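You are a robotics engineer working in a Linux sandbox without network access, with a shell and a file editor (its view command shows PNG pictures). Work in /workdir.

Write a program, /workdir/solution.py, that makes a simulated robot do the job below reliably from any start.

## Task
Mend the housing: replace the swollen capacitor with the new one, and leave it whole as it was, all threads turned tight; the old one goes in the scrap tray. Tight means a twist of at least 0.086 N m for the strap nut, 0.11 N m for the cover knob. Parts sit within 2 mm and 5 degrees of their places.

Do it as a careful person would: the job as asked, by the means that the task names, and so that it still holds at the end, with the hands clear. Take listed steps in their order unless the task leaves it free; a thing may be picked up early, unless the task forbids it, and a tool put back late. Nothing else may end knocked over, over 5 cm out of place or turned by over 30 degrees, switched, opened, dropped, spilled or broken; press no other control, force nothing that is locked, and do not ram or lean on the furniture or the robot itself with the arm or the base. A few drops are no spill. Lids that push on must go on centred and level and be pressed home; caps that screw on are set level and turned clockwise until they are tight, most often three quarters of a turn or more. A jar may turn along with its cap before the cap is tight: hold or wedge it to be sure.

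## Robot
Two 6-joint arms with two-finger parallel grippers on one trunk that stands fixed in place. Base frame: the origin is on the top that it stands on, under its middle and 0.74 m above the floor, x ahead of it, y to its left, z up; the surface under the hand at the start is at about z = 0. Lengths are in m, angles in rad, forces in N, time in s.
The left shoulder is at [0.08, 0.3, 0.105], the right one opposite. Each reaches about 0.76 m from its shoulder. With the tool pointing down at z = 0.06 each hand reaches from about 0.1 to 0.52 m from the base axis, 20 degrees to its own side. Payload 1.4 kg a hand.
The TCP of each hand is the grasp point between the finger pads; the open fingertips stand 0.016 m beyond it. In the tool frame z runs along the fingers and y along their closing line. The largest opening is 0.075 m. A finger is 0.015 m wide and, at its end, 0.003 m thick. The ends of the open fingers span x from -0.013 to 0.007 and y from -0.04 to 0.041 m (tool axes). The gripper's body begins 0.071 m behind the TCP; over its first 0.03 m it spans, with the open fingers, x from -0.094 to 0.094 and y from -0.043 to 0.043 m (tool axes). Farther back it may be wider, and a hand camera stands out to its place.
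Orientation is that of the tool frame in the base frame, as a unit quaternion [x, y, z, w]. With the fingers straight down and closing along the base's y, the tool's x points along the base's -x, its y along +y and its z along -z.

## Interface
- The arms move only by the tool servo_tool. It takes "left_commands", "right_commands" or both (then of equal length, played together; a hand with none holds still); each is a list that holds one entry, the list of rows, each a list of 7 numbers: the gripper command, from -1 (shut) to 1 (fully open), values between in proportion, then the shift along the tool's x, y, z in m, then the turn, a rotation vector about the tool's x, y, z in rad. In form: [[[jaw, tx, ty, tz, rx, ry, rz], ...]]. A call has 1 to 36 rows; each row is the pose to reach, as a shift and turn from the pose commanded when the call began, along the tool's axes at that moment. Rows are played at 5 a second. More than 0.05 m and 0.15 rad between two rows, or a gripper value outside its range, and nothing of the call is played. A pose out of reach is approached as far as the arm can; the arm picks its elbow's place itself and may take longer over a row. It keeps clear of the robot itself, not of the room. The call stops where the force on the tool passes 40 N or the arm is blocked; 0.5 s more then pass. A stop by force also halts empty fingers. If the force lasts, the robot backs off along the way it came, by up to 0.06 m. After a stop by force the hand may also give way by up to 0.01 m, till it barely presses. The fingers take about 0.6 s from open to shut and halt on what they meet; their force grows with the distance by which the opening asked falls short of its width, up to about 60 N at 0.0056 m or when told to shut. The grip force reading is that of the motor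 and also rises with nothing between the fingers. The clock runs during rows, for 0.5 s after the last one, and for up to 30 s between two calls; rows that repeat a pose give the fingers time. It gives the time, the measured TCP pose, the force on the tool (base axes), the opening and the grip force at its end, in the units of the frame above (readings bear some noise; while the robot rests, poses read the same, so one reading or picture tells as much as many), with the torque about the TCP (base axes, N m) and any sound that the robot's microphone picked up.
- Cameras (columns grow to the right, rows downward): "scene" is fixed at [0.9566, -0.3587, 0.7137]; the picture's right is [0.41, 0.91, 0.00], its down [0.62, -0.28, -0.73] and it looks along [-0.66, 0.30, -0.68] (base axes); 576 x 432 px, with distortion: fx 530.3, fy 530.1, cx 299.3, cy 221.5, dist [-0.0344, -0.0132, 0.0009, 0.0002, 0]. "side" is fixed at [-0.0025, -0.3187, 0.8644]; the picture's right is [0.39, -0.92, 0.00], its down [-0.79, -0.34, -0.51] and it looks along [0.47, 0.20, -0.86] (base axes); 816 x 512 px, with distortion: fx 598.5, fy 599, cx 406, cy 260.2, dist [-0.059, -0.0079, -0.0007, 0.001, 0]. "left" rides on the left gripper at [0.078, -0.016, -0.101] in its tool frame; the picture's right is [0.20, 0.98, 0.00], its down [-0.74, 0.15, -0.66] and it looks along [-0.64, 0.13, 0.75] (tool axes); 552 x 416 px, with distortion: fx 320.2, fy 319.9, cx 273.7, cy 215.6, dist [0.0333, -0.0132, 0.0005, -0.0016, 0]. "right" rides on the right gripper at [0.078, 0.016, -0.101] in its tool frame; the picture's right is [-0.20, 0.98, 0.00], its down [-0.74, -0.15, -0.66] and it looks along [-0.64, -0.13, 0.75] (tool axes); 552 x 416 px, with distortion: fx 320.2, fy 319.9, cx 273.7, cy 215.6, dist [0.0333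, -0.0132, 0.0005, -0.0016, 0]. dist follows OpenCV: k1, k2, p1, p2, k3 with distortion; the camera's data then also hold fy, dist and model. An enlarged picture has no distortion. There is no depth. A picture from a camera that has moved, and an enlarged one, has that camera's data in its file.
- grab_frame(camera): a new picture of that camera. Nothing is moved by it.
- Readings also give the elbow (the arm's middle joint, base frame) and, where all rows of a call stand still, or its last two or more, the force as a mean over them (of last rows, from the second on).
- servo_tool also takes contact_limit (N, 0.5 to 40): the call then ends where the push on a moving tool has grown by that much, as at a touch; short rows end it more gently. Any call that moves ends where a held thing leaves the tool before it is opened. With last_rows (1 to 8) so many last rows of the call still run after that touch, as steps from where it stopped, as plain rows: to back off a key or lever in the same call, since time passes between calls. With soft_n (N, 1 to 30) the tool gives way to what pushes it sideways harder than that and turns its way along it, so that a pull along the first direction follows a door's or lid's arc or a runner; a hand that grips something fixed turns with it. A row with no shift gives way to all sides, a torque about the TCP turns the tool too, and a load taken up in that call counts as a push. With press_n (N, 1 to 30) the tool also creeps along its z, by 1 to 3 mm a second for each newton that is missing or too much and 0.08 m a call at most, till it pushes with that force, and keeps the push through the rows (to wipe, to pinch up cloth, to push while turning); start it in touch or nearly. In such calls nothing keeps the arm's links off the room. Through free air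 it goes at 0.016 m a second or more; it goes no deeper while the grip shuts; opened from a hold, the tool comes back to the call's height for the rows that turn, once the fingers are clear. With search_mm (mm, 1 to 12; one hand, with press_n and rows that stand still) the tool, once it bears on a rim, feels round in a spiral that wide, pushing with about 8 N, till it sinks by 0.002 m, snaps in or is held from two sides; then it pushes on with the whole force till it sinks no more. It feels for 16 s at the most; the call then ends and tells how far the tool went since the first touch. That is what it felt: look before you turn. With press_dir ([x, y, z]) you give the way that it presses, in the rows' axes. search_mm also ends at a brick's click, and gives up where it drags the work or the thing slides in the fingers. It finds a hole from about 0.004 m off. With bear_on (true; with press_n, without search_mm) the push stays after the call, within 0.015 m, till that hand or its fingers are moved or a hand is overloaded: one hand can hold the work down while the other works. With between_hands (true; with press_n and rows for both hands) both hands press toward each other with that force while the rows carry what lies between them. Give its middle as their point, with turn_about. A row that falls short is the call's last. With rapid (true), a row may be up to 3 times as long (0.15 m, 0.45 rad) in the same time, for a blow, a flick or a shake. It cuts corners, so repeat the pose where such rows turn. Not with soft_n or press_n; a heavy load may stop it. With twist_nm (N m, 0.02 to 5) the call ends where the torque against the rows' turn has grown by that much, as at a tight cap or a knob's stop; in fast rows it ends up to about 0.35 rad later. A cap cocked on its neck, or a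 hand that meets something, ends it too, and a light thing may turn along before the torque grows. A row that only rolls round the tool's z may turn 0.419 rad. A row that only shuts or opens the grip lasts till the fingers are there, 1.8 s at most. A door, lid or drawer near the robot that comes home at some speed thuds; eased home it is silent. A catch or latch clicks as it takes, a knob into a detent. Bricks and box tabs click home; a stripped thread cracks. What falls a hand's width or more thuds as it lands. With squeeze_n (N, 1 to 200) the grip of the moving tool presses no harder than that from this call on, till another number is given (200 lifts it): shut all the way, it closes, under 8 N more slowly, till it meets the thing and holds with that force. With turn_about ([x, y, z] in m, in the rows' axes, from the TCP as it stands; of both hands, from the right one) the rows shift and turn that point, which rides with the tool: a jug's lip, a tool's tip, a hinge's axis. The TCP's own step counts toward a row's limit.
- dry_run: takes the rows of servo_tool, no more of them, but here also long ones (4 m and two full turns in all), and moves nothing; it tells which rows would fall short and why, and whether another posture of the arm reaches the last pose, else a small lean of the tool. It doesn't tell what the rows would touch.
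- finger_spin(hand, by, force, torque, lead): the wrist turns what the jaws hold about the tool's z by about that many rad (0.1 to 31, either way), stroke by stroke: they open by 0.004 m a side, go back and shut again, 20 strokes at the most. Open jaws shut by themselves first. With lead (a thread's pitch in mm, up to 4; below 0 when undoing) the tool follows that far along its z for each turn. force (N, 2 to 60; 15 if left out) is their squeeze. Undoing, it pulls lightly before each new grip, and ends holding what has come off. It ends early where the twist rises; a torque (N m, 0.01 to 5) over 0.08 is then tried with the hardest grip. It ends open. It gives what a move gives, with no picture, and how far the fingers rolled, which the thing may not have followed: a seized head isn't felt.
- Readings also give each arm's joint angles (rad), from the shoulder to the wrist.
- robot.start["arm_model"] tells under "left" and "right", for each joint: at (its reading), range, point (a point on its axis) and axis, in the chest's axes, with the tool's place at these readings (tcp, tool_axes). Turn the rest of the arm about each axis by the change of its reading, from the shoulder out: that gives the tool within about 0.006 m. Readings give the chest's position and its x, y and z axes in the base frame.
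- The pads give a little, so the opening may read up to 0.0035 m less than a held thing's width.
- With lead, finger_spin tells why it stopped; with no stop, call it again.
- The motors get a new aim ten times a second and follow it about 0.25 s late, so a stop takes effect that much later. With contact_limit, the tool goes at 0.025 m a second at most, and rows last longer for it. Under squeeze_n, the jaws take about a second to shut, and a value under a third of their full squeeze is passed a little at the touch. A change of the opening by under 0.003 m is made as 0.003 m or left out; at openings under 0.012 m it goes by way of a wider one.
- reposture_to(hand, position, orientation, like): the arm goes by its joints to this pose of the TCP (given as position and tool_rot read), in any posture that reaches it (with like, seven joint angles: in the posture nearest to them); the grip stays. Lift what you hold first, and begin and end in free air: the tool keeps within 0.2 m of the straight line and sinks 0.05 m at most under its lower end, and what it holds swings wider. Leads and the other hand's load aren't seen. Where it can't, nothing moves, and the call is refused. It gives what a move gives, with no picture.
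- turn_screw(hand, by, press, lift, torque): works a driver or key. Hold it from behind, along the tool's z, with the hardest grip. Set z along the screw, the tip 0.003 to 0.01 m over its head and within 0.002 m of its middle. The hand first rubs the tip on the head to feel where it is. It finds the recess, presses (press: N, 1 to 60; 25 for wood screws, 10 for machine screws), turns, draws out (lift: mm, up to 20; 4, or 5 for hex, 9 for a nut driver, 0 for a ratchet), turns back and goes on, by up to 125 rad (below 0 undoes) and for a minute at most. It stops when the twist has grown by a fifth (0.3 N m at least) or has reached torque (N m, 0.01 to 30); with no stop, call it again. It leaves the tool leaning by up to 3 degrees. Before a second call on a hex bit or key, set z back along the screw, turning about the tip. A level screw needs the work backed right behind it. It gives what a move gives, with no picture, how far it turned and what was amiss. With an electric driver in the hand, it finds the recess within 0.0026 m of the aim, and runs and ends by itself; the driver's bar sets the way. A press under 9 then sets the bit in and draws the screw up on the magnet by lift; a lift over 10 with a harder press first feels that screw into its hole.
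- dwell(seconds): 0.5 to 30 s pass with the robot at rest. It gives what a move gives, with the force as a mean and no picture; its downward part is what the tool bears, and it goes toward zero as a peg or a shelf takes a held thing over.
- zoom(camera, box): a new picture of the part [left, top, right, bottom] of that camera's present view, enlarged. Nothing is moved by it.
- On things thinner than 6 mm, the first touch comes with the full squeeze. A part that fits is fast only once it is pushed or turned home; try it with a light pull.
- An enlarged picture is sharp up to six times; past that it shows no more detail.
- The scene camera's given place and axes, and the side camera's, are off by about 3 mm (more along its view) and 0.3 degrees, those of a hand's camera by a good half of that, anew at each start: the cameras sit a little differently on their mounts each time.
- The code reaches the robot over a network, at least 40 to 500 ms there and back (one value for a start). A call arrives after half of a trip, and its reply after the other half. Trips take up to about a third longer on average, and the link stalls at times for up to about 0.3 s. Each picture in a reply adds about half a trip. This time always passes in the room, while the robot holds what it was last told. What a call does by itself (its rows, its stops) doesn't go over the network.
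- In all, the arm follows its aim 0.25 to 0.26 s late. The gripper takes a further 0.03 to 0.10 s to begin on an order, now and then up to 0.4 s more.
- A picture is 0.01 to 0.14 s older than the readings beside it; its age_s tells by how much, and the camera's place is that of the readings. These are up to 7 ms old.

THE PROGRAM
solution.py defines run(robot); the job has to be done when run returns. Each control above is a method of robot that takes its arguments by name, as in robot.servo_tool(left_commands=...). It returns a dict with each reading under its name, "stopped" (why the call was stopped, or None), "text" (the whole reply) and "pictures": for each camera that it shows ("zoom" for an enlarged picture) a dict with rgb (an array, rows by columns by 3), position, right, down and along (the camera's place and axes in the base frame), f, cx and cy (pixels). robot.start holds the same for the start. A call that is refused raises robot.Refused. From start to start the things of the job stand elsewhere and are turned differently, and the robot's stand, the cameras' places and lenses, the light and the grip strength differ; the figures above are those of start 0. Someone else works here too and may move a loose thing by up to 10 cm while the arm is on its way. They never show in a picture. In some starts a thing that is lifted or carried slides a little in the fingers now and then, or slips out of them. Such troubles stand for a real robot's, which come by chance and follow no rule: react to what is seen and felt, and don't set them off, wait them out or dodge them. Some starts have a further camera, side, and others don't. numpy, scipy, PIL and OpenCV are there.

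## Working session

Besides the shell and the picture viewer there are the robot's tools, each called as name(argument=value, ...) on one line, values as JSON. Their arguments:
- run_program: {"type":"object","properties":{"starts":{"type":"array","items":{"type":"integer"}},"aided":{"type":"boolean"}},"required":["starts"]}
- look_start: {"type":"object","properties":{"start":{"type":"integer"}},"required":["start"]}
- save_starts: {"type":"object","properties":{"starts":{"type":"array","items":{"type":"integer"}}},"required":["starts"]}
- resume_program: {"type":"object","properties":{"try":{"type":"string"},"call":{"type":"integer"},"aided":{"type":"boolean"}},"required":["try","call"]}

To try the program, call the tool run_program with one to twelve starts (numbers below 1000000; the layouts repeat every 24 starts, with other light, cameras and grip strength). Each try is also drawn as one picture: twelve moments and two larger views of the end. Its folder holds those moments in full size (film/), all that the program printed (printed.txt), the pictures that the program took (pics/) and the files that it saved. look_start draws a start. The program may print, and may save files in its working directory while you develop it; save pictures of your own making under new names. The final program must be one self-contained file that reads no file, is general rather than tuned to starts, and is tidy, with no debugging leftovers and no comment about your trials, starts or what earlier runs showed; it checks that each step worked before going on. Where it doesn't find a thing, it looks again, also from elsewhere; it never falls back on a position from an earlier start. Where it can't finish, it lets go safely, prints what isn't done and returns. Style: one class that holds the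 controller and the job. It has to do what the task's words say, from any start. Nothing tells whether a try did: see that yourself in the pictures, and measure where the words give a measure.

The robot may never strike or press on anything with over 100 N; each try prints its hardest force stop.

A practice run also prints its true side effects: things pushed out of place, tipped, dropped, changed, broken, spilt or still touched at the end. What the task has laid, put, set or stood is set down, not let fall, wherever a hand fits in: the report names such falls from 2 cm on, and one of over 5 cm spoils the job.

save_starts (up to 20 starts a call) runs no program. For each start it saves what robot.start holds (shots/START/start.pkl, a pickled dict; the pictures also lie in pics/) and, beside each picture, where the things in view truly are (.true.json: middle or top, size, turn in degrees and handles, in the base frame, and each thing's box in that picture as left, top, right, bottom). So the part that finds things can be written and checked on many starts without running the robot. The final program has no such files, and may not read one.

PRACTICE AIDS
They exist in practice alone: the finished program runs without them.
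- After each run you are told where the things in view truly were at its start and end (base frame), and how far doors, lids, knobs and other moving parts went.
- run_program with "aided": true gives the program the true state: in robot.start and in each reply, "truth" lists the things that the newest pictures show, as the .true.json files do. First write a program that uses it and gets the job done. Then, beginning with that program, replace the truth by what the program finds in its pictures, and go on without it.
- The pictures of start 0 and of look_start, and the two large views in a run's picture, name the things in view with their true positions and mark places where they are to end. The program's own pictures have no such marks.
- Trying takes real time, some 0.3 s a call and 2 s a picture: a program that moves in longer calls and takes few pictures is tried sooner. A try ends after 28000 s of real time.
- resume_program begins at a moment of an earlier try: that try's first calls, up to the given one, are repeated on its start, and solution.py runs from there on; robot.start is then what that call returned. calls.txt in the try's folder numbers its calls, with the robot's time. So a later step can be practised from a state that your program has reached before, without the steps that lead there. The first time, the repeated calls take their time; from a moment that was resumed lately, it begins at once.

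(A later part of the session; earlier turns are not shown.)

View /workdir/tmp/a.png

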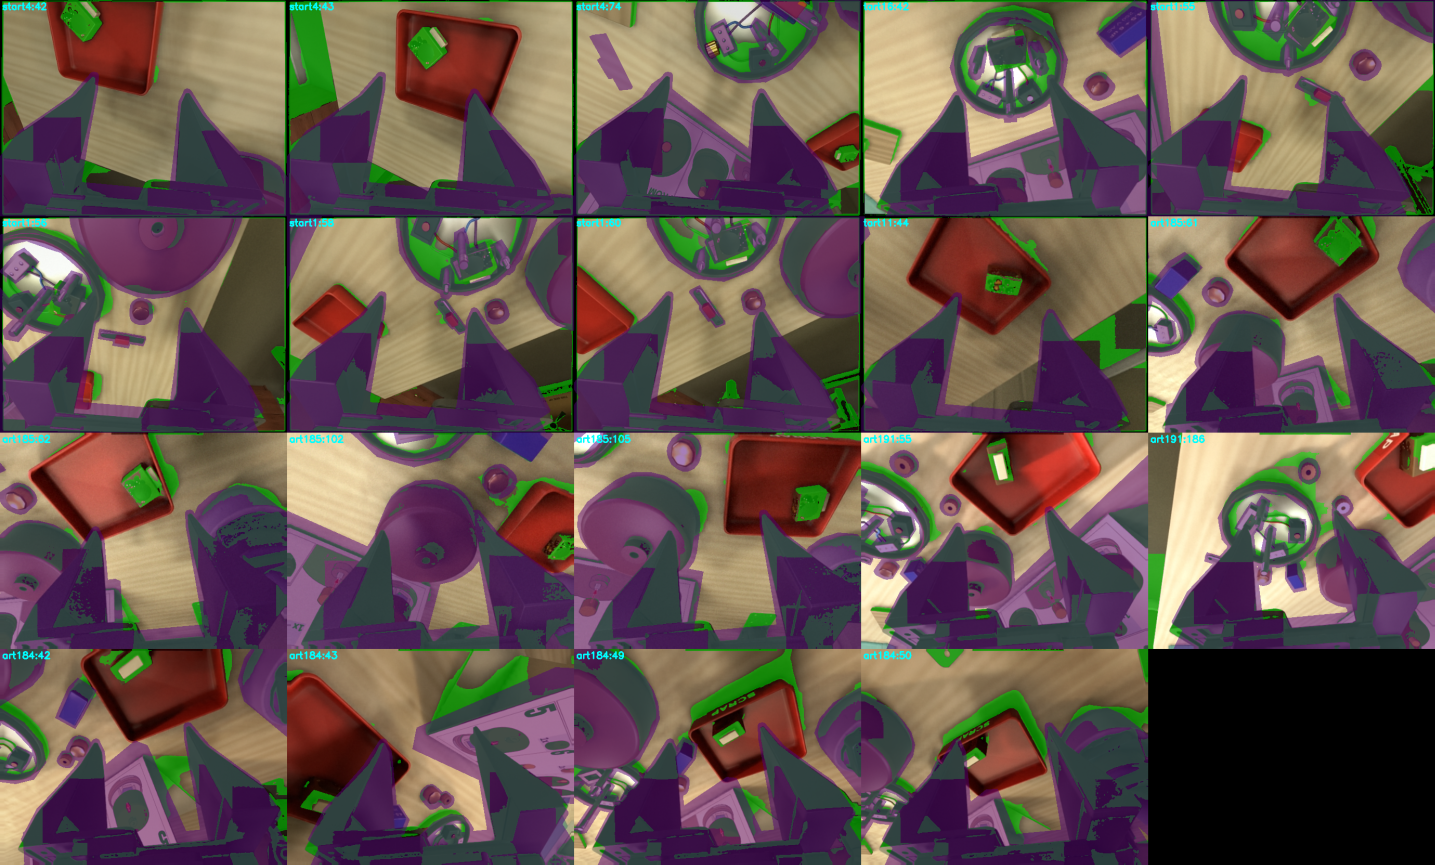

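```bash
cd /workdir; sed -n 1,330p src/h_skills.py
```

```text
    # -------------------------------------------------------------- taking and leaving things

    def grasp(self, thing, width):
        """Shut the fingers on a thing and check that it is there; a thing that lies tumbled may be caught askew."""
        place, size = self.place(thing), thing.kind.size
        self.set_jaw(squeeze_n=thing.kind.squeeze)
        thing.square = abs(self.gap() - width) < 0.002 + 0.04 * width
        if not (thing.square or not self.standing(thing) and min(0.8 * size.min(), 0.7 * width) < self.gap() < np.linalg.norm(size)):
            self.missed(thing, width)
        local = inverse(self.tool()) @ place
        thing.width, thing.local = self.gap(), squared(thing.kind, local) if thing.square else local
        thing.holder, thing.shunned, self.held = "hand", [], thing

    def missed(self, thing, width):
        """Draw back from a thing that the fingers did not get hold of."""
        self.set_jaw(min(WIDE, max(self.gap(), width) + 0.007))
        if thing.holder == "housing":
            self.rise(HOVER)
            self.sight_seated(thing)
        else:
            thing.sure = False
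            thing.shunned.append(self.middle(thing))
            self.draw_back(self.backing(self.tool()))
        raise Mishap(f"the fingers missed the {thing.name}")

    def release(self, holder, place, opening):
        self.slide(self.tool())
        self.held.holder, self.held.local, self.held = holder, place, None
        if place[2, 2] > 0.99:
            self.barred = []
        self.set_jaw(opening)

    def lose(self, thing):
        """Note that a thing has fallen from where it was."""
        thing.local, thing.holder, thing.sure, thing.fallen = flattened(self.place(thing)), "table", False, True
        self.held = None

    def pick(self, thing, goal, width, opening):
        """Pick a thing up from the table, following it with the camera on the way down."""
        self.set_jaw(opening)
        self.travel(shifted(goal, self.backing(goal)))
        for reach in (0.014, 0.006):
            before = self.place(thing)
            if not self.sight(thing, reach) and thing.doubts < 2:
                thing.sure, thing.doubts = False, thing.doubts + 1
                raise Mishap(f"the {thing.name} is not where it was")
            middle, turn = carry(before, thing.kind.middle), difference(self.place(thing), before)[3:]
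            if np.linalg.norm(turn * (1, 1, 0.6)) > 0.25:
                raise Mishap(f"the {thing.name} lies otherwise than it seemed")
            goal = shifted(about(middle, turn[2]) @ goal, self.middle(thing) - middle)
            aim = self.within_reach(goal)
            self.settle(shifted(aim, 0.45 * self.backing(aim)), MM, 1 if reach > 0.01 else 2)
        self.slide(aim, 0.008)
        below, tolerance = (0.012, 3 * MM) if self.reach(aim[:3, 3]) > 0.55 and not self.standing(thing) else (0.0, 0.5 * MM)
        for _ in range(4):
            if self.off(aim, below) > tolerance:
                self.settle(shifted(aim, -below / 6 * EZ), 0.7 * MM, 1)
        thing.doubts, standing, blocked = 0, self.standing(thing), self.off(aim, below) > 0.006
        if blocked or not standing:
            self.barred.append(self.joints())
        if blocked:
            self.missed(thing, width)
        self.grasp(thing, width)
        self.barred = [] if standing else self.barred[:-1]
        self.draw_back(self.within_reach(shifted(self.tool(), self.backing(aim)))[:3, 3] - self.tool()[:3, 3])

    def set_down(self, plan, floor=0.0):
        """Lower the held thing until it bears on the floor, in the first pose that the plan gives for its grip, and let go."""
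        thing = self.held
        opening = thing.width + (0.022 if thing.kind is COVER else 0.012)
        goal = self.approach(plan(inverse(thing.local), opening), self.backing)
        if goal is None:
            self.barred = []
            raise Mishap(f"there is no place to leave the {thing.name}")
        before = thing.local
        seen = self.sight_held()
        if np.linalg.norm(difference(thing.local, before)[3:]) > 2 * DEG and (goal @ before)[2, 2] > 0.99:
            goal = self.approach([*islice(plan(inverse(thing.local), opening), 1), goal], self.backing)
        goal = shifted(goal, (floor - bottom(thing.kind, goal @ thing.local)) * EZ)
        self.slide(shifted(goal, 0.012 * EZ), 0.015)
        heights = (self.press(goal, depth, 0.004) + depth for depth in (0.004, 0.009, 0.014))
        bears = any(height > 0.0025 for height in heights)
        if not bears or self.tool()[2, 3] > goal[2, 3] + 0.01 + 0.004 * len(self.barred):
            self.bare &= np.linalg.norm((self.cells - goal[:3, 3])[:, :2], axis=1) > (0.05 if bears else 0.09)
            self.barred.append(self.joints())
            self.draw_back(self.backing(goal))
            raise Mishap(f"the {thing.name} did not come to rest on the table")
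        place = self.place(thing)
        if seen and place[2, 2] > np.cos(thing.kind.tilts[-1] + 0.14):
            place = shifted(flattened(place), bottom(thing.kind, place) * EZ)
        self.release("table", place, opening)
        thing.sure = seen
        self.draw_back(self.backing(goal))

    def park(self):
        """Leave the held thing upright on the table, if possible where the camera will see it as the hand comes back."""
        thing = self.held
        spots, solids = self.spots(thing, self.middle(thing)), self.obstacles(thing)

        def plan(grip, opening):
            for goal in self.landings(thing, grip, EZ, spots[:20], opening):
                if self.unscreened(goal, carry(goal @ inverse(grip), thing.kind.middle), solids):
                    yield goal
            yield from self.standings(thing, grip, spots, opening)
            yield from self.landings(thing, grip, -grip[:3, 2], spots, opening)

        self.set_down(plan)

    def standing(self, thing):
        return thing.local[2, 2] > 0.9999

    def first_grip(self, thing):
        """The best way to pick up a thing as it lies, with nothing else between the fingers; in a tight place they may brush its neighbours."""
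        others, grips = self.obstacles(thing), self.rough_grips(thing)
        hollow = thing.kind is COVER and thing.local[2, 2] < -0.8
        solids = others + ([(thing.local @ place, size) for place, size in CUP] if hollow else self.solids(thing))
        uprights = [(place, size) for place, size in others if place[2, 3] > 0.02]
        floor = min(0.0, bottom(thing.kind, self.place(thing))) + 2.5 * MM
        for margin, elbow, share in ((2 * MM, 0.55, 1), (MM, 0.0, 1), (0.5 * MM, 0.0, 0.55), (-1.5 * MM, 0.0, 0.45), (-3 * MM, 0.0, 0.45)):
            for goal, width, opening in grips:
                opening = width + share * (opening - width)
                if (self.access(goal, self.backing(goal), opening, solids, margin, floor, elbow)
                        and clearance(carry(goal, self.hand_points(width)), others) > min(margin, -MM)
                        and all(clearance(carry(goal, self.hand_points(part * width)), uprights) > min(margin, 0) for part in (0, 0.5))):
                    return goal, width, opening
        if self.barred:
            self.barred = []
            return self.first_grip(thing)
        thing.sure = False
        thing.shunned.append(self.middle(thing))
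        raise Mishap(f"the {thing.name} lies where the hand cannot take it")

    def fitting_grip(self, thing):
        """A pose in which the hand can take a standing part so as to fit it, and the turn that it will have on its seat; or None."""
        place, kind, solids = self.place(thing), thing.kind, self.obstacles(thing)
        leans = self.turning_range(thing)[:1] if kind.pitch else None
        goals = [goal for goal in self.holds(thing, place, leans)
                 if self.access(goal, self.backing(goal), kind.opening, solids, 2 * MM, place[2, 3] + 2 * MM, 0.4)]
        goals.sort(key=lambda goal: not self.unscreened(goal, self.middle(thing), solids))
        return next(((goal, turn) for turn, goal in product((0, np.pi) if kind.period else ROLLS, goals) if kind.pitch
                     or self.fits_seat(thing, self.home(thing) @ upright(CENTRE, turn) @ inverse(place) @ goal)), None)

    def righting(self, thing):
        """A plan for leaving a thing upright where the hand can take it again, or else lying so that it can be stood up."""
        spots, solids, kind = self.spots(thing, self.housing()[:3, 3]), self.obstacles(thing), thing.kind
        up = self.place(thing)[2, :3]
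        back = (up if abs(up[2]) < 0.7 else -thing.local[2, :3]) * (1, 1, 0)
        sides = sorted((EY, -EY) + (EX, -EX) * (kind is not STRAP), key=lambda axis: -axis @ back)[:2] if kind.period else [unit(back)]

        def plan(grip, opening):
            for goal in self.standings(thing, grip, spots, opening, 0.006) if thing.square or len(kind.tilts) > 1 else ():
                holds = self.holds(thing, flattened(goal @ inverse(grip)), (0.2,))
                if any(abs(wrap(facing(hold) - self.outward(hold[:3, 3]))) < 1.75
                       and self.access(hold, self.backing(hold), kind.opening, solids, 0.008) for hold in holds):
                    yield goal
            for side in sides:
                awkward, toward = [], unit(np.cross(side, np.cross(side, grip[:3, 2])))
                for tilt in (0, -0.2) if kind is COVER else (0, 0.2, 0.42) + (0.92,) * (kind is STRAP):
                    for goal in self.landings(thing, grip, unit(side + np.tan(tilt) * toward), spots, opening):
                        place = goal @ inverse(grip)
                        waist = carry(place, kind.waist) + 0.008 * EZ
                        steep, plumb = tip_at(waist, heading(-place[:3, 2]), 51 * DEG), tip_at(waist, heading(place[:3, 2]))
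                        turn = max(1.1, abs(wrap(facing(steep) - self.outward(steep[:3, 3]))))
                        room = next((room for room in (0.02, 0.008) if self.access(steep, self.backing(steep), opening, solids, room)), 0)
                        if turn == 1.1 and room == 0.02:
                            yield goal
                        else:
                            cost = -20 * room if room else 0.4 if self.access(plumb, self.backing(plumb), opening, solids, 0.008, elbow=0.4) else 1.2
                            awkward.append((turn + abs(tilt) + cost, goal))
                yield from (goal for _, goal in sorted(awkward, key=lambda option: option[0]))
            yield from self.landings(thing, grip, -grip[:3, 2], spots, opening)
        return plan

    def stand_up(self, thing, handy):
        """See to it that a thing stands upright where handy finds a use for it, and give what that finds."""
        for _ in range(8):
            if not self.held:
                if not thing.sure:
                    self.locate(thing)
                if thing.kind.pitch and thing.fallen and self.standing(thing):
                    self.check_face(thing)
                if self.standing(thing) and (found := handy(thing)):
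                    return found
                self.pick(thing, *self.first_grip(thing))
                self.sight_held()
            self.set_down(self.righting(thing))
            thing.sure = thing.sure and self.sight(thing)
        raise Mishap(f"the {thing.name} does not stay upright")

    def fetch(self, thing):
        """Pick a part up from the table in a grip with which it can be fitted."""
        goal, thing.turn = self.stand_up(thing, self.fitting_grip)
        room = clearance(carry(goal, self.hand_points(thing.kind.opening)), self.obstacles(thing))
        self.pick(thing, goal, thing.kind.width, thing.kind.opening + np.clip(room, 0.004, 0.012))

    # -------------------------------------------------------------- working in the housing

    def reach_into(self, thing, aim):
        """Bring the open fingers round a part of the housing, never pushing on where they land on something; aim gives their pose."""
        self.set_jaw(thing.kind.opening)
        self.travel(shifted(aim(), HOVER * EZ))
        for _ in range(4):
            self.check_housing()
            self.slide(shifted(aim(), 0.014 * EZ), 0.01)
            self.settle(shifted(aim(), 0.014 * EZ), 0.7 * MM, 2)
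            if self.press(aim(), 0, 0.005) < 0.003:
                return self.settle(aim(), tries=2)
            self.rise(HOVER - 0.005)
        raise Mishap(f"the fingers do not get round the {thing.name}")

    def draw_out(self, thing):
        """Lift the held part straight off its seat, pulling harder step by step if it sticks."""
        start = self.tool()
        clear = self.home(thing)[2, 3] + thing.kind.entry + 0.008 - self.place(thing)[2, 3]
        for pull, pace in ((0.012, 0.003), (0.017, 0.05), (0.022, 0.05), (0.027, 0.05)):
            self.slide(self.within_reach(shifted(start, pull * EZ)), pace, bound=True)
            if self.tool()[2, 3] > start[2, 3] + 0.007:
                return self.rise(max(start[2, 3] + clear - self.tool()[2, 3], 0.003))
        self.slide(start, bound=True)
        self.release("housing", thing.seat, thing.kind.opening)
        raise Mishap(f"the {thing.name} does not come off")

    def lift_off(self, thing):
        goal = next((goal for goal in self.holds(thing, self.home(thing)) if self.fits_seat(thing, goal)), None)
        if goal is None:
            raise Unfinished(f"the hand cannot get at the {thing.name}")
        grip = inverse(self.housing()) @ goal
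        self.reach_into(thing, lambda: self.housing() @ grip)
        self.grasp(thing, thing.kind.width)
        self.draw_out(thing)

    def stroke(self, thing, grip, start, end, rise, pull=0.0, arch=0.0, step=0.27, **options):
        """Turn the hand round a thread from one yaw to another, holding its part at grip and following its rise."""
        axis, count = self.place_on_thread(thing), int(abs(end - start) / step) + 1
        steps = [(share, arch * min(1, 4 * share, 4 - 4 * share)) for share in np.linspace(0, 1, count + 1)[1:]]
        steps += [(1, pull / 2), (1, pull)] if pull else []
        poses = [upright(axis + (share * rise + extra) * EZ, start + share * (end - start)) @ grip for share, extra in steps]
        return self.follow(poses, **({"rapid": True} if step > 0.14 else {}), **options)

    def regrip(self, thing, grip, yaw, look):
        """Bring the open fingers round a nut or the knob at this yaw, for the next stroke."""
        def aim():
            return upright(self.place_on_thread(thing), yaw) @ grip

        if self.off(upright(self.place_on_thread(thing), self.hand_yaw()) @ grip) < 0.008:
            self.stroke(thing, grip, self.hand_yaw(), yaw, 0, arch=0.004, jaw=jaw_for(thing.kind.opening))
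            if self.off(aim()) < 0.004:
                if look:
                    self.check_housing()
                self.settle(aim(), MM, 1)
                if self.off(aim()) < 0.003:
                    return
            self.rise(HOVER)
        self.reach_into(thing, aim)

    def place_on_thread(self, thing):
        return self.home(thing)[:3, 3] + thing.raised * EZ

    def unscrew(self, thing):
        """Turn a nut or the knob until it comes off in the fingers."""
        kind = thing.kind
        lean, first, last = self.turning_range(thing)
        grip, rise = tip_at(kind.hold * EZ, 0, lean), kind.pitch * (last - first) / (2 * np.pi)
        for count in range(int(3 * kind.rest / rise)):
            self.regrip(thing, grip, first, count % 4 == 1)
            pull = 0.006 * (thing.raised + rise > 0.55 * kind.rest)
            self.stroke(thing, grip, first, last, rise, pull, jaw=-1.0, bound=True, squeeze_n=kind.squeeze)
            if self.gap() < 0.7 * kind.width:
                self.missed(thing, kind.width)
            thing.raised = min(thing.raised + rise, kind.rest)
            if pull and self.comes_up(upright(self.place_on_thread(thing), last) @ grip):
                thing.holder, thing.local, thing.width, thing.square, self.held = "hand", inverse(grip), self.gap(), True, thing
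                return self.draw_out(thing)
        raise Unfinished(f"the {thing.name} does not come loose")

    def comes_up(self, goal):
        """Whether the hand, which pulls lightly at a part on its thread, has risen from goal; in doubt it pulls a little harder."""
        height = self.tool()[2, 3] - goal[2, 3]
        if 1.7 * MM < height < 4.5 * MM:
            height = self.press(goal, -0.01)
            if height < 4.5 * MM:
                self.press(goal, 0)
        return height >= 4.5 * MM

    def take_off(self, thing):
        if thing.holder == "housing":
            (self.unscrew if thing.kind.pitch else self.lift_off)(thing)
        if thing.holder == "hand":
            self.park()
        elif thing.fallen:
            self.stand_up(thing, self.out_of_the_way)
        if not (self.closed() or self.yaw_known):
            self.study_housing()

    def out_of_the_way(self, thing):
        return np.linalg.norm((self.middle(thing) - self.housing()[:3, 3])[:2]) > 0.078 + thing.kind.size[0] / 2

    def scrap(self, thing):
        """Pull the old capacitor and set it down in the tray."""
        tray = self.things["tray"]
        if thing.holder == "housing":
            self.lift_off(thing)
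        elif thing.holder == "table":
            self.locate(thing)
            if self.in_tray(thing):
                return
            self.pick(thing, *self.first_grip(thing))
        self.locate_tray(tray)
        self.set_down(self.binning(thing), 0.004)
        self.reserved.pop(thing.name, None)

    def in_tray(self, thing):
        return (np.abs(carry(inverse(self.place(self.things["tray"])), self.middle(thing))[:2]) < (0.06, 0.05)).all()

    def binning(self, thing):
        """A plan for leaving a capacitor in the tray, as squarely on one of its faces and as near the middle as the arm can."""
        tray = self.things["tray"]
        offsets = sorted(([x, y, 0.004] for x in np.linspace(-0.032, 0.032, 5) for y in np.linspace(-0.022, 0.022, 3)), key=np.linalg.norm)
        walls = self.solids(tray)[1:]

        def plan(grip, opening):
            face = min(np.vstack([np.eye(3), -np.eye(3)]), key=lambda axis: axis @ grip[:3, 2])
            for tilt in np.r_[np.arange(0, 1.3, 0.15), -0.2, -0.4, -0.6]:
                up = np.cos(tilt) * face + np.sin(tilt) * unit(np.cross(face, np.cross(face, grip[:3, 0])))
                for goal in self.landings(thing, grip, up, carry(self.place(tray), offsets), opening, 0.006):
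                    if clearance(carry(goal @ inverse(grip), thing.kind.skin), walls) > 0.008:
                        yield goal
        return plan
```

```bash
cd /workdir; sed -n 330,660p src/h_skills.py
```

```text
    def seat(self, thing, aim, rests):
        """Lower the held part onto its seat, feeling round for it; aim gives the part's place, rests whether it has got there."""
        kind, taken = thing.kind, thing.local
        over = (kind.entry + 0.006) * EZ
        self.travel(shifted(aim() @ inverse(thing.local), over + 0.002 * EZ))
        for count in range(3 if kind is COVER else 7):
            if count % 2 == 0:
                view = self.look(self.place(thing)[:3, 3] * (1, 1, 0) + 0.05 * EZ, 0.075) if kind is not COVER else None
                if not self.sight_held() or thing.local[:3, 2] @ taken[:3, 2] < np.cos(15 * DEG):
                    break
                if view and not self.sight_housing(view=view):
                    self.check_housing()
            goal = aim() @ inverse(thing.local)
            if count:
                thing.misses += 1
                goal = shifted(goal, PROBES[thing.misses % len(PROBES)] * (1.1 * MM if kind is CAPACITOR else 1.5 * MM))
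            if self.straight(goal) is None:
                break
            self.slide(shifted(goal, over - 0.003 * EZ), 0.005)
            self.settle(shifted(goal, over - 0.003 * EZ), 0.35 * MM)
            if rests(goal):
                return
            self.slide(shifted(self.tool(), (goal[2, 3] - self.tool()[2, 3]) * EZ + over), 0.008, bound=True)
        self.park()
        if kind.pitch and thing.fallen and self.standing(thing):
            thing.local = overturned(kind, thing.local)
        raise Mishap(f"the {thing.name} does not go onto its seat")

    def press(self, goal, depth, pace=0.003):
        """Push down to this depth under goal, and give the height over goal at which the hand comes to rest."""
        self.slide(shifted(goal, -depth * EZ), pace, bound=True)
        return self.tool()[2, 3] - goal[2, 3]

    def plug_in(self, goal):
        """Press the capacitor into its socket; tells whether it has snapped in or holds against a light pull."""
        self.sounds = ""
        height = self.press(goal, 0.007)
        if height > CAPACITOR.entry + 0.4 * MM or height > CAPACITOR.entry - MM and self.press(goal, 0.013) > height - MM:
            return False
        if self.press(goal, 0.022) < 2.5 * MM and "snap" in self.sounds:
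            return True
        return self.press(goal, 0.03) < 2.5 * MM and ("snap" in self.sounds or self.press(goal, -0.007) < 0.003)

    def hang_on(self, goal):
        """Lower the strap over its studs; tells whether it lies on the pillars."""
        return self.press(goal, -0.007) < STRAP.entry - 2.2 * MM and self.press(goal, 0.003) < 1.8 * MM

    def close(self, goal):
        """Lower the cover over the post, and rock it about the post in a spiral until its skirt finds the rim; tells whether it did."""
        if self.press(goal, -0.03, 0.01) > 0.034 or self.press(goal, -0.014, 0.005) > 0.018:
            return False
        boss, light = carry(self.home(self.held), COVER.hold * EZ), shifted(goal, MM * EZ)
        self.press(light, 0)
        for turns in np.split(np.sqrt(np.arange(1, 85) * 7.0), 6):
            if self.tool()[2, 3] < goal[2, 3] + 3.2 * MM:
                break
            self.follow([pose(boss, rot(0.13 * DEG * turn * level(turn))) @ pose(-boss) @ light for turn in turns], bound=True)
        return self.press(goal, 0.003) < 2.8 * MM

    def fit(self, thing):
        """Put the held capacitor, strap or cover in its place."""
        rests = self.plug_in if thing.kind is CAPACITOR else self.hang_on if thing.kind is STRAP else self.close
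        self.seat(thing, lambda: self.home(thing) @ upright(CENTRE, thing.turn), rests)
        self.release("housing", thing.seat, thing.kind.opening)

    def start_thread(self, thing):
        """Set the held nut or knob on its thread and turn it until the thread holds it."""
        kind = thing.kind
        _, first, last = self.turning_range(thing)

        def aim():
            return upright(self.home(thing)[:3, 3], last - facing(inverse(thing.local)))

        def rests(goal):
            height = self.press(shifted(goal, kind.rest * EZ), 0.003)
            if height > 0.003 or np.linalg.norm((self.tool() - goal)[:2, 3]) > 0.004:
                return False
            thing.raised = kind.rest + height
            start = self.hand_yaw()
            grip = inverse(upright(self.place_on_thread(thing), start)) @ self.tool()
            thing.holder, thing.local, held, self.held = "housing", thing.seat, thing.local, None
            self.stroke(thing, shifted(grip, -0.002 * EZ), start, first, 0, 0.009, bound=True)
            thing.holder, thing.local, self.held = "hand", held, thing
            if self.tool()[2, 3] < (self.place_on_thread(thing) + grip[:3, 3])[2] + 0.0035:
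                return True
            self.slide(shifted(self.tool(), 0.005 * EZ))
            self.stroke(thing, shifted(grip, 0.012 * EZ), first, last, 0)
            return False

        self.seat(thing, aim, rests)
        thing.raised = kind.rest - kind.pitch * (last - first) / (2 * np.pi)
        self.release("housing", thing.seat, kind.opening)

    def resists(self, thing, grip, yaw, squeeze):
        """Turn a thread on from this yaw in short steps until it bears its full twist; tells whether it does."""
        self.set_jaw(squeeze_n=squeeze)
        if self.gap() < 0.7 * thing.kind.width:
            self.missed(thing, thing.kind.width)
        for start in yaw - 0.12 * np.arange(9):
            self.stroke(thing, grip, start, start - 0.12, 0, step=0.1, bound=True)
            if -self.value("wrist_torque") @ self.tool()[:3, 2] > thing.kind.twist:
                return True
        return False

    def tighten(self, thing):
        """Turn a nut or the knob down until a twist stops the hand, and then on until it is felt to be tight."""
        kind = thing.kind
        lean, first, last = self.turning_range(thing)
        grip, hard, stopped = tip_at(kind.hold * EZ, 0, lean), 0, None
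        for count in range(int(3 * kind.rest / kind.pitch * 2 * np.pi / (last - first))):
            self.regrip(thing, grip, last, count % 4 == 1)
            squeeze = 40 if hard < 5 else 60
            if stopped:
                if self.resists(thing, grip, last, squeeze):
                    return self.set_jaw(kind.opening)
                stopped = None
            else:
                drop = min(thing.raised, kind.pitch * (last - first) / (2 * np.pi))
                loose = thing.raised - drop > 0.8 * kind.pitch
                options = dict(squeeze_n=kind.squeeze) if loose else dict(squeeze_n=squeeze, step=0.135, twist_nm=0.7 * kind.twist)
                stopped = self.stroke(thing, grip, last, first, -drop, jaw=-1.0, bound=True, **options) or hard > 6
                if self.gap() < 0.7 * kind.width:
                    self.missed(thing, kind.width)
            thing.raised = max(0.0, thing.raised - kind.pitch * (last - self.hand_yaw()) / (2 * np.pi))
            hard += not thing.raised
        raise Unfinished(f"the {thing.name} does not get tight")

    def put_on(self, thing):
        """Fit a part, and take it off again for another try if it is seen not to sit right."""
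        if thing.holder != "housing":
            self.fetch(thing)
            (self.start_thread if thing.kind.pitch else self.fit)(thing)
        if thing.kind.pitch:
            self.tighten(thing)
        self.rise(HOVER)
        height, tilt = self.sight_seated(thing)
        if height > 2.5 * MM or tilt > 5 * DEG:
            thing.raised = min(max(height, 0.0), thing.kind.rest)
            self.take_off(thing)
            raise Mishap(f"the {thing.name} did not sit right")
        self.reserved.pop(thing.name, None)

    # -------------------------------------------------------------- the whole job

    def lookouts(self):
        """High poses of the hand from which its camera overlooks the table."""
        base = self.arm.points[0] * (1, 1, 0)
        inward = -np.sign(base[1])
        goals = (self.steepest(base + 0.28 * level(inward * turn) + 0.4 * EZ, roll) for turn in (0.0, 0.9, -0.9, 1.7) for roll in (1.8, -1.8))
        return (goal for goal in goals if goal is not None)

    def take_stock(self):
        """Find the things, moving the arms out of the way and looking from the hands where some are hidden."""
        views = self.room_views()
        missing = self.survey(views)
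        near = self.middle(self.things["housing"]) if "housing" in self.things else CENTRE
        for self.arm in sorted(self.arms.values(), key=lambda arm: self.reach(near, arm)):
            for goal in self.lookouts() if missing else ():
                self.travel(goal)
                missing = self.survey(self.room_views()) and self.survey([self.look()])
                if not missing:
                    break
        if set(missing) - {"leaflet"}:
            raise Unfinished(f"not found: {', '.join(missing)}")
        self.map_table(views)

    def choose_arm(self):
        """Take the arm that reaches everything best, and put the other out of its way."""
        points = np.array([self.middle(self.things[name]) for name in ("housing", "tray", "new capacitor")])
        arm, idle = sorted(self.arms.values(), key=lambda arm: (self.reach(points, arm) * (1.55, 1.03, 1)).max())
        hand = self.read_pose(idle)[:3, 3]
        if np.linalg.norm((points - hand)[:, :2], axis=1).min() < 0.27 and self.reach(points, idle).min() < 0.33:
            self.arm = idle
            turn = max(np.linspace(-1.6, 1.6, 9), key=lambda turn: np.linalg.norm(points - idle.points[0] - 0.25 * level(turn), axis=1).min())
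            self.travel(self.steepest(idle.points[0] * (1, 1, 0) + 0.25 * level(turn) + 0.32 * EZ))
        self.arm = arm
        housing = self.things["housing"]
        arm.guess[SITE] = arm.fix[SITE] = (*housing.local[:2, 3], 0)
        housing.holder, housing.local = "housing", np.eye(4)
        for name, (kind, seat) in PARTS.items():
            self.things.setdefault(name, new_thing(name, kind, "housing", pose(seat))).seat = pose(seat)

    def study_housing(self):
        """Look at the housing from several sides, which shows how the arm's readings err."""
        found, camera_known = 0, self.arm.lens_shift.any()
        self.set_jaw(WIDE)
        for rolls in ((0, 0.4, -0.4), (1.2, 0.8, 0.4), (-1.2, -0.8, -0.4), (0, 0.4, -0.4)):
            point = self.housing()[:3, 3] + (0.06 if found < 3 else 0.045) * EZ
            goal = next((goal for roll in rolls for goal in self.vantages(point, 0.1, [roll])), None)
            if goal is not None:
                self.travel(goal)
                camera_known = camera_known or self.find_camera()
                found += self.sight_housing(0.04 if found < 2 else 0.012)
        if found < 2:
            self.things["housing"].sure = False
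            raise Mishap("the housing is not where it was")

    def find_housing(self):
        """Find the housing again after it has been moved."""
        self.withdraw()
        self.scan_housing(self.room_views())
        if self.held:
            self.park()
        self.set_jaw(WIDE)
        self.approach(self.vantages(self.housing()[:3, 3] + 0.06 * EZ, 0.15))
        self.scan_housing([self.look()])
        self.things["housing"].sure = True
        self.study_housing()

    def recoil(self):
        """Let go of what is fixed, and lift the hand clear of where it was at work."""
        if not self.held and self.arm.jaw < 0 and self.gap() > (self.arm.jaw + 1) * WIDE / 2 + 0.003:
            self.set_jaw(self.gap() + 0.007)
        if self.tool()[2, 3] < 0.125:
            self.rise(HOVER)

    def attempt(self, step, *arguments):
        """Do a step, and do it again after a mishap."""
        self.barred = []
        for count in range(12):
            try:
                if count:
                    self.recoil()
                if "housing" in self.things and not self.things["housing"].sure:
                    self.find_housing()
                return step(*arguments)
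            except Mishap as mishap:
                print(f"Trying again: {mishap}.")
                reason = mishap
        raise Unfinished(reason)

    def reserve(self):
        """Keep room for the hand at the tray and for the cover on the table."""
        old, cover = self.things["old capacitor"], self.things["cover"]
        goal = next(self.binning(old)(tip_at(CAPACITOR.hold * EZ, np.pi / 2, 0.1), 0.05), None)
        if goal is not None:
            self.reserved[old.name] = carry(goal, self.hand_points(0.05)), []
        for spot in self.spots(cover, self.housing()[:3, 3])[:1]:
            self.reserved[cover.name] = np.zeros((0, 3)), self.solids(cover, pose(spot))

    def withdraw(self):
        """Take the hand up and away from everything."""
        base = self.arm.points[0] * (1, 1, 0)
        self.travel(self.steepest(base + 0.25 * level(self.outward(self.tool()[:3, 3])) + 0.22 * EZ))

    def find_spare(self, thing):
        """Find the new capacitor, and make sure of the board on or beside which it lies."""
        self.locate(thing)
        board = self.things.get("board") or new_thing("board", BOARD, sure=False)
        for count in range(2):
            if board.sure or count and self.approach(self.vantages(self.middle(board), 0.15)) is None:
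                break
            view = self.look()
            feet = self.patches(board, view, self.middle(thing), 0.13)[:2]
            if not any(self.sight_flat(board, view, 0.04, foot) for foot in feet) and feet:
                if board.local is None or np.linalg.norm(self.middle(board) - feet[0]) > 0.05:
                    board.local = upright(feet[0])
            if board.local is None:
                break
            self.things["board"] = board

    def pull_board(self, board, thing):
        """Pull the board a little nearer by its rails, together with the thing that lies on it."""
        rails = carry(board.local, 0.0205 * EZ)
        out, opening = self.outward(rails), 0.036
        yaw = out + wrap(heading(board.local[:3, 0]) - out, np.pi)
        goals = (tip_at(rails - short * level(yaw), yaw + skew, lean)
                 for skew, short, lean in product((0, 0.15, -0.15, 0.3, -0.3), (0.004, 0.012), np.arange(0.94, 0.7, -0.04)))
        goal = next((goal for goal in goals if self.access(goal, self.backing(goal), opening, self.obstacles(), 0.5 * MM, elbow=0.6)), None)
        if goal is None:
            return
        self.set_jaw(opening)
        self.travel(shifted(goal, self.backing(goal)))
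        self.slide(goal, 0.008)
        self.settle(shifted(goal, -2 * MM * EZ), 2 * MM)
        self.set_jaw(squeeze_n=20)
        if self.gap() > 0.015:
            start = self.tool()
            self.slide(shifted(start, -min(self.leeway, self.reach(self.middle(thing)) - FAR + 0.018) * level(out)), 0.004)
            shift = (self.tool() - start)[:3, 3] * (1, 1, 0)
            board.local, thing.local = shifted(board.local, shift), shifted(thing.local, shift)
            self.leeway -= np.linalg.norm(shift)
        thing.sure = False
        self.set_jaw(opening)
        self.draw_back(self.backing(goal))

    def prepare(self):
        """Share out the room on the table, and stand the new capacitor ready."""
        new, board = self.things["new capacitor"], self.things.get("board")
        for _ in range(2):
            if board and self.leeway > 0.01 and self.reach(self.middle(new)) > FAR and distances(self.middle(new)[None], self.solids(board)[0]) < 0.018:
                self.pull_board(board, new)
        self.map_table(self.room_views())
        self.reserve()
        self.stand_up(new, lambda thing: self.reach(self.middle(thing)) < 0.45)
        holds = self.holds(new, self.place(new), (0.1,))
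        self.reserved[new.name] = np.vstack([carry(hold, self.hand_points(0.05)) for hold in holds]), []

    def steps(self):
        names = list(PARTS)[:5]
        return ([("find the things", self.take_stock), ("choose an arm", self.choose_arm), ("measure the housing", self.study_housing),
                 ("find the new capacitor", self.find_spare, "new capacitor"), ("stand the new capacitor ready", self.prepare)]
                + [(f"take the {name} off", self.take_off, name) for name in names]
                + [("put the old capacitor in the tray", self.scrap, "old capacitor")]
                + [(f"fit the {name}", self.put_on, name) for name in ["new capacitor"] + names[::-1]] + [("clear the hands", self.withdraw)])

    def give_up(self):
        """Leave what is held, and take the hand away."""
        for step in [self.recoil, self.park] * 3 + [self.withdraw]:
            with suppress(Unfinished, Mishap, self.robot.Refused):
                if self.held or step != self.park:
                    step()

    def mend(self):
        steps = self.steps()
        for index, (_, step, *names) in enumerate(steps):
            try:
                self.attempt(step, *(self.things[name] for name in names))
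            except (Unfinished, self.robot.Refused) as reason:
                self.give_up()
                print(f"Stopped: {reason}. Not done: {'; '.join(words for words, *_ in steps[index:])}.")
                return
        print("The capacitor is replaced and the housing is closed and tight.")


def run(robot):
    Job(robot).mend()
```

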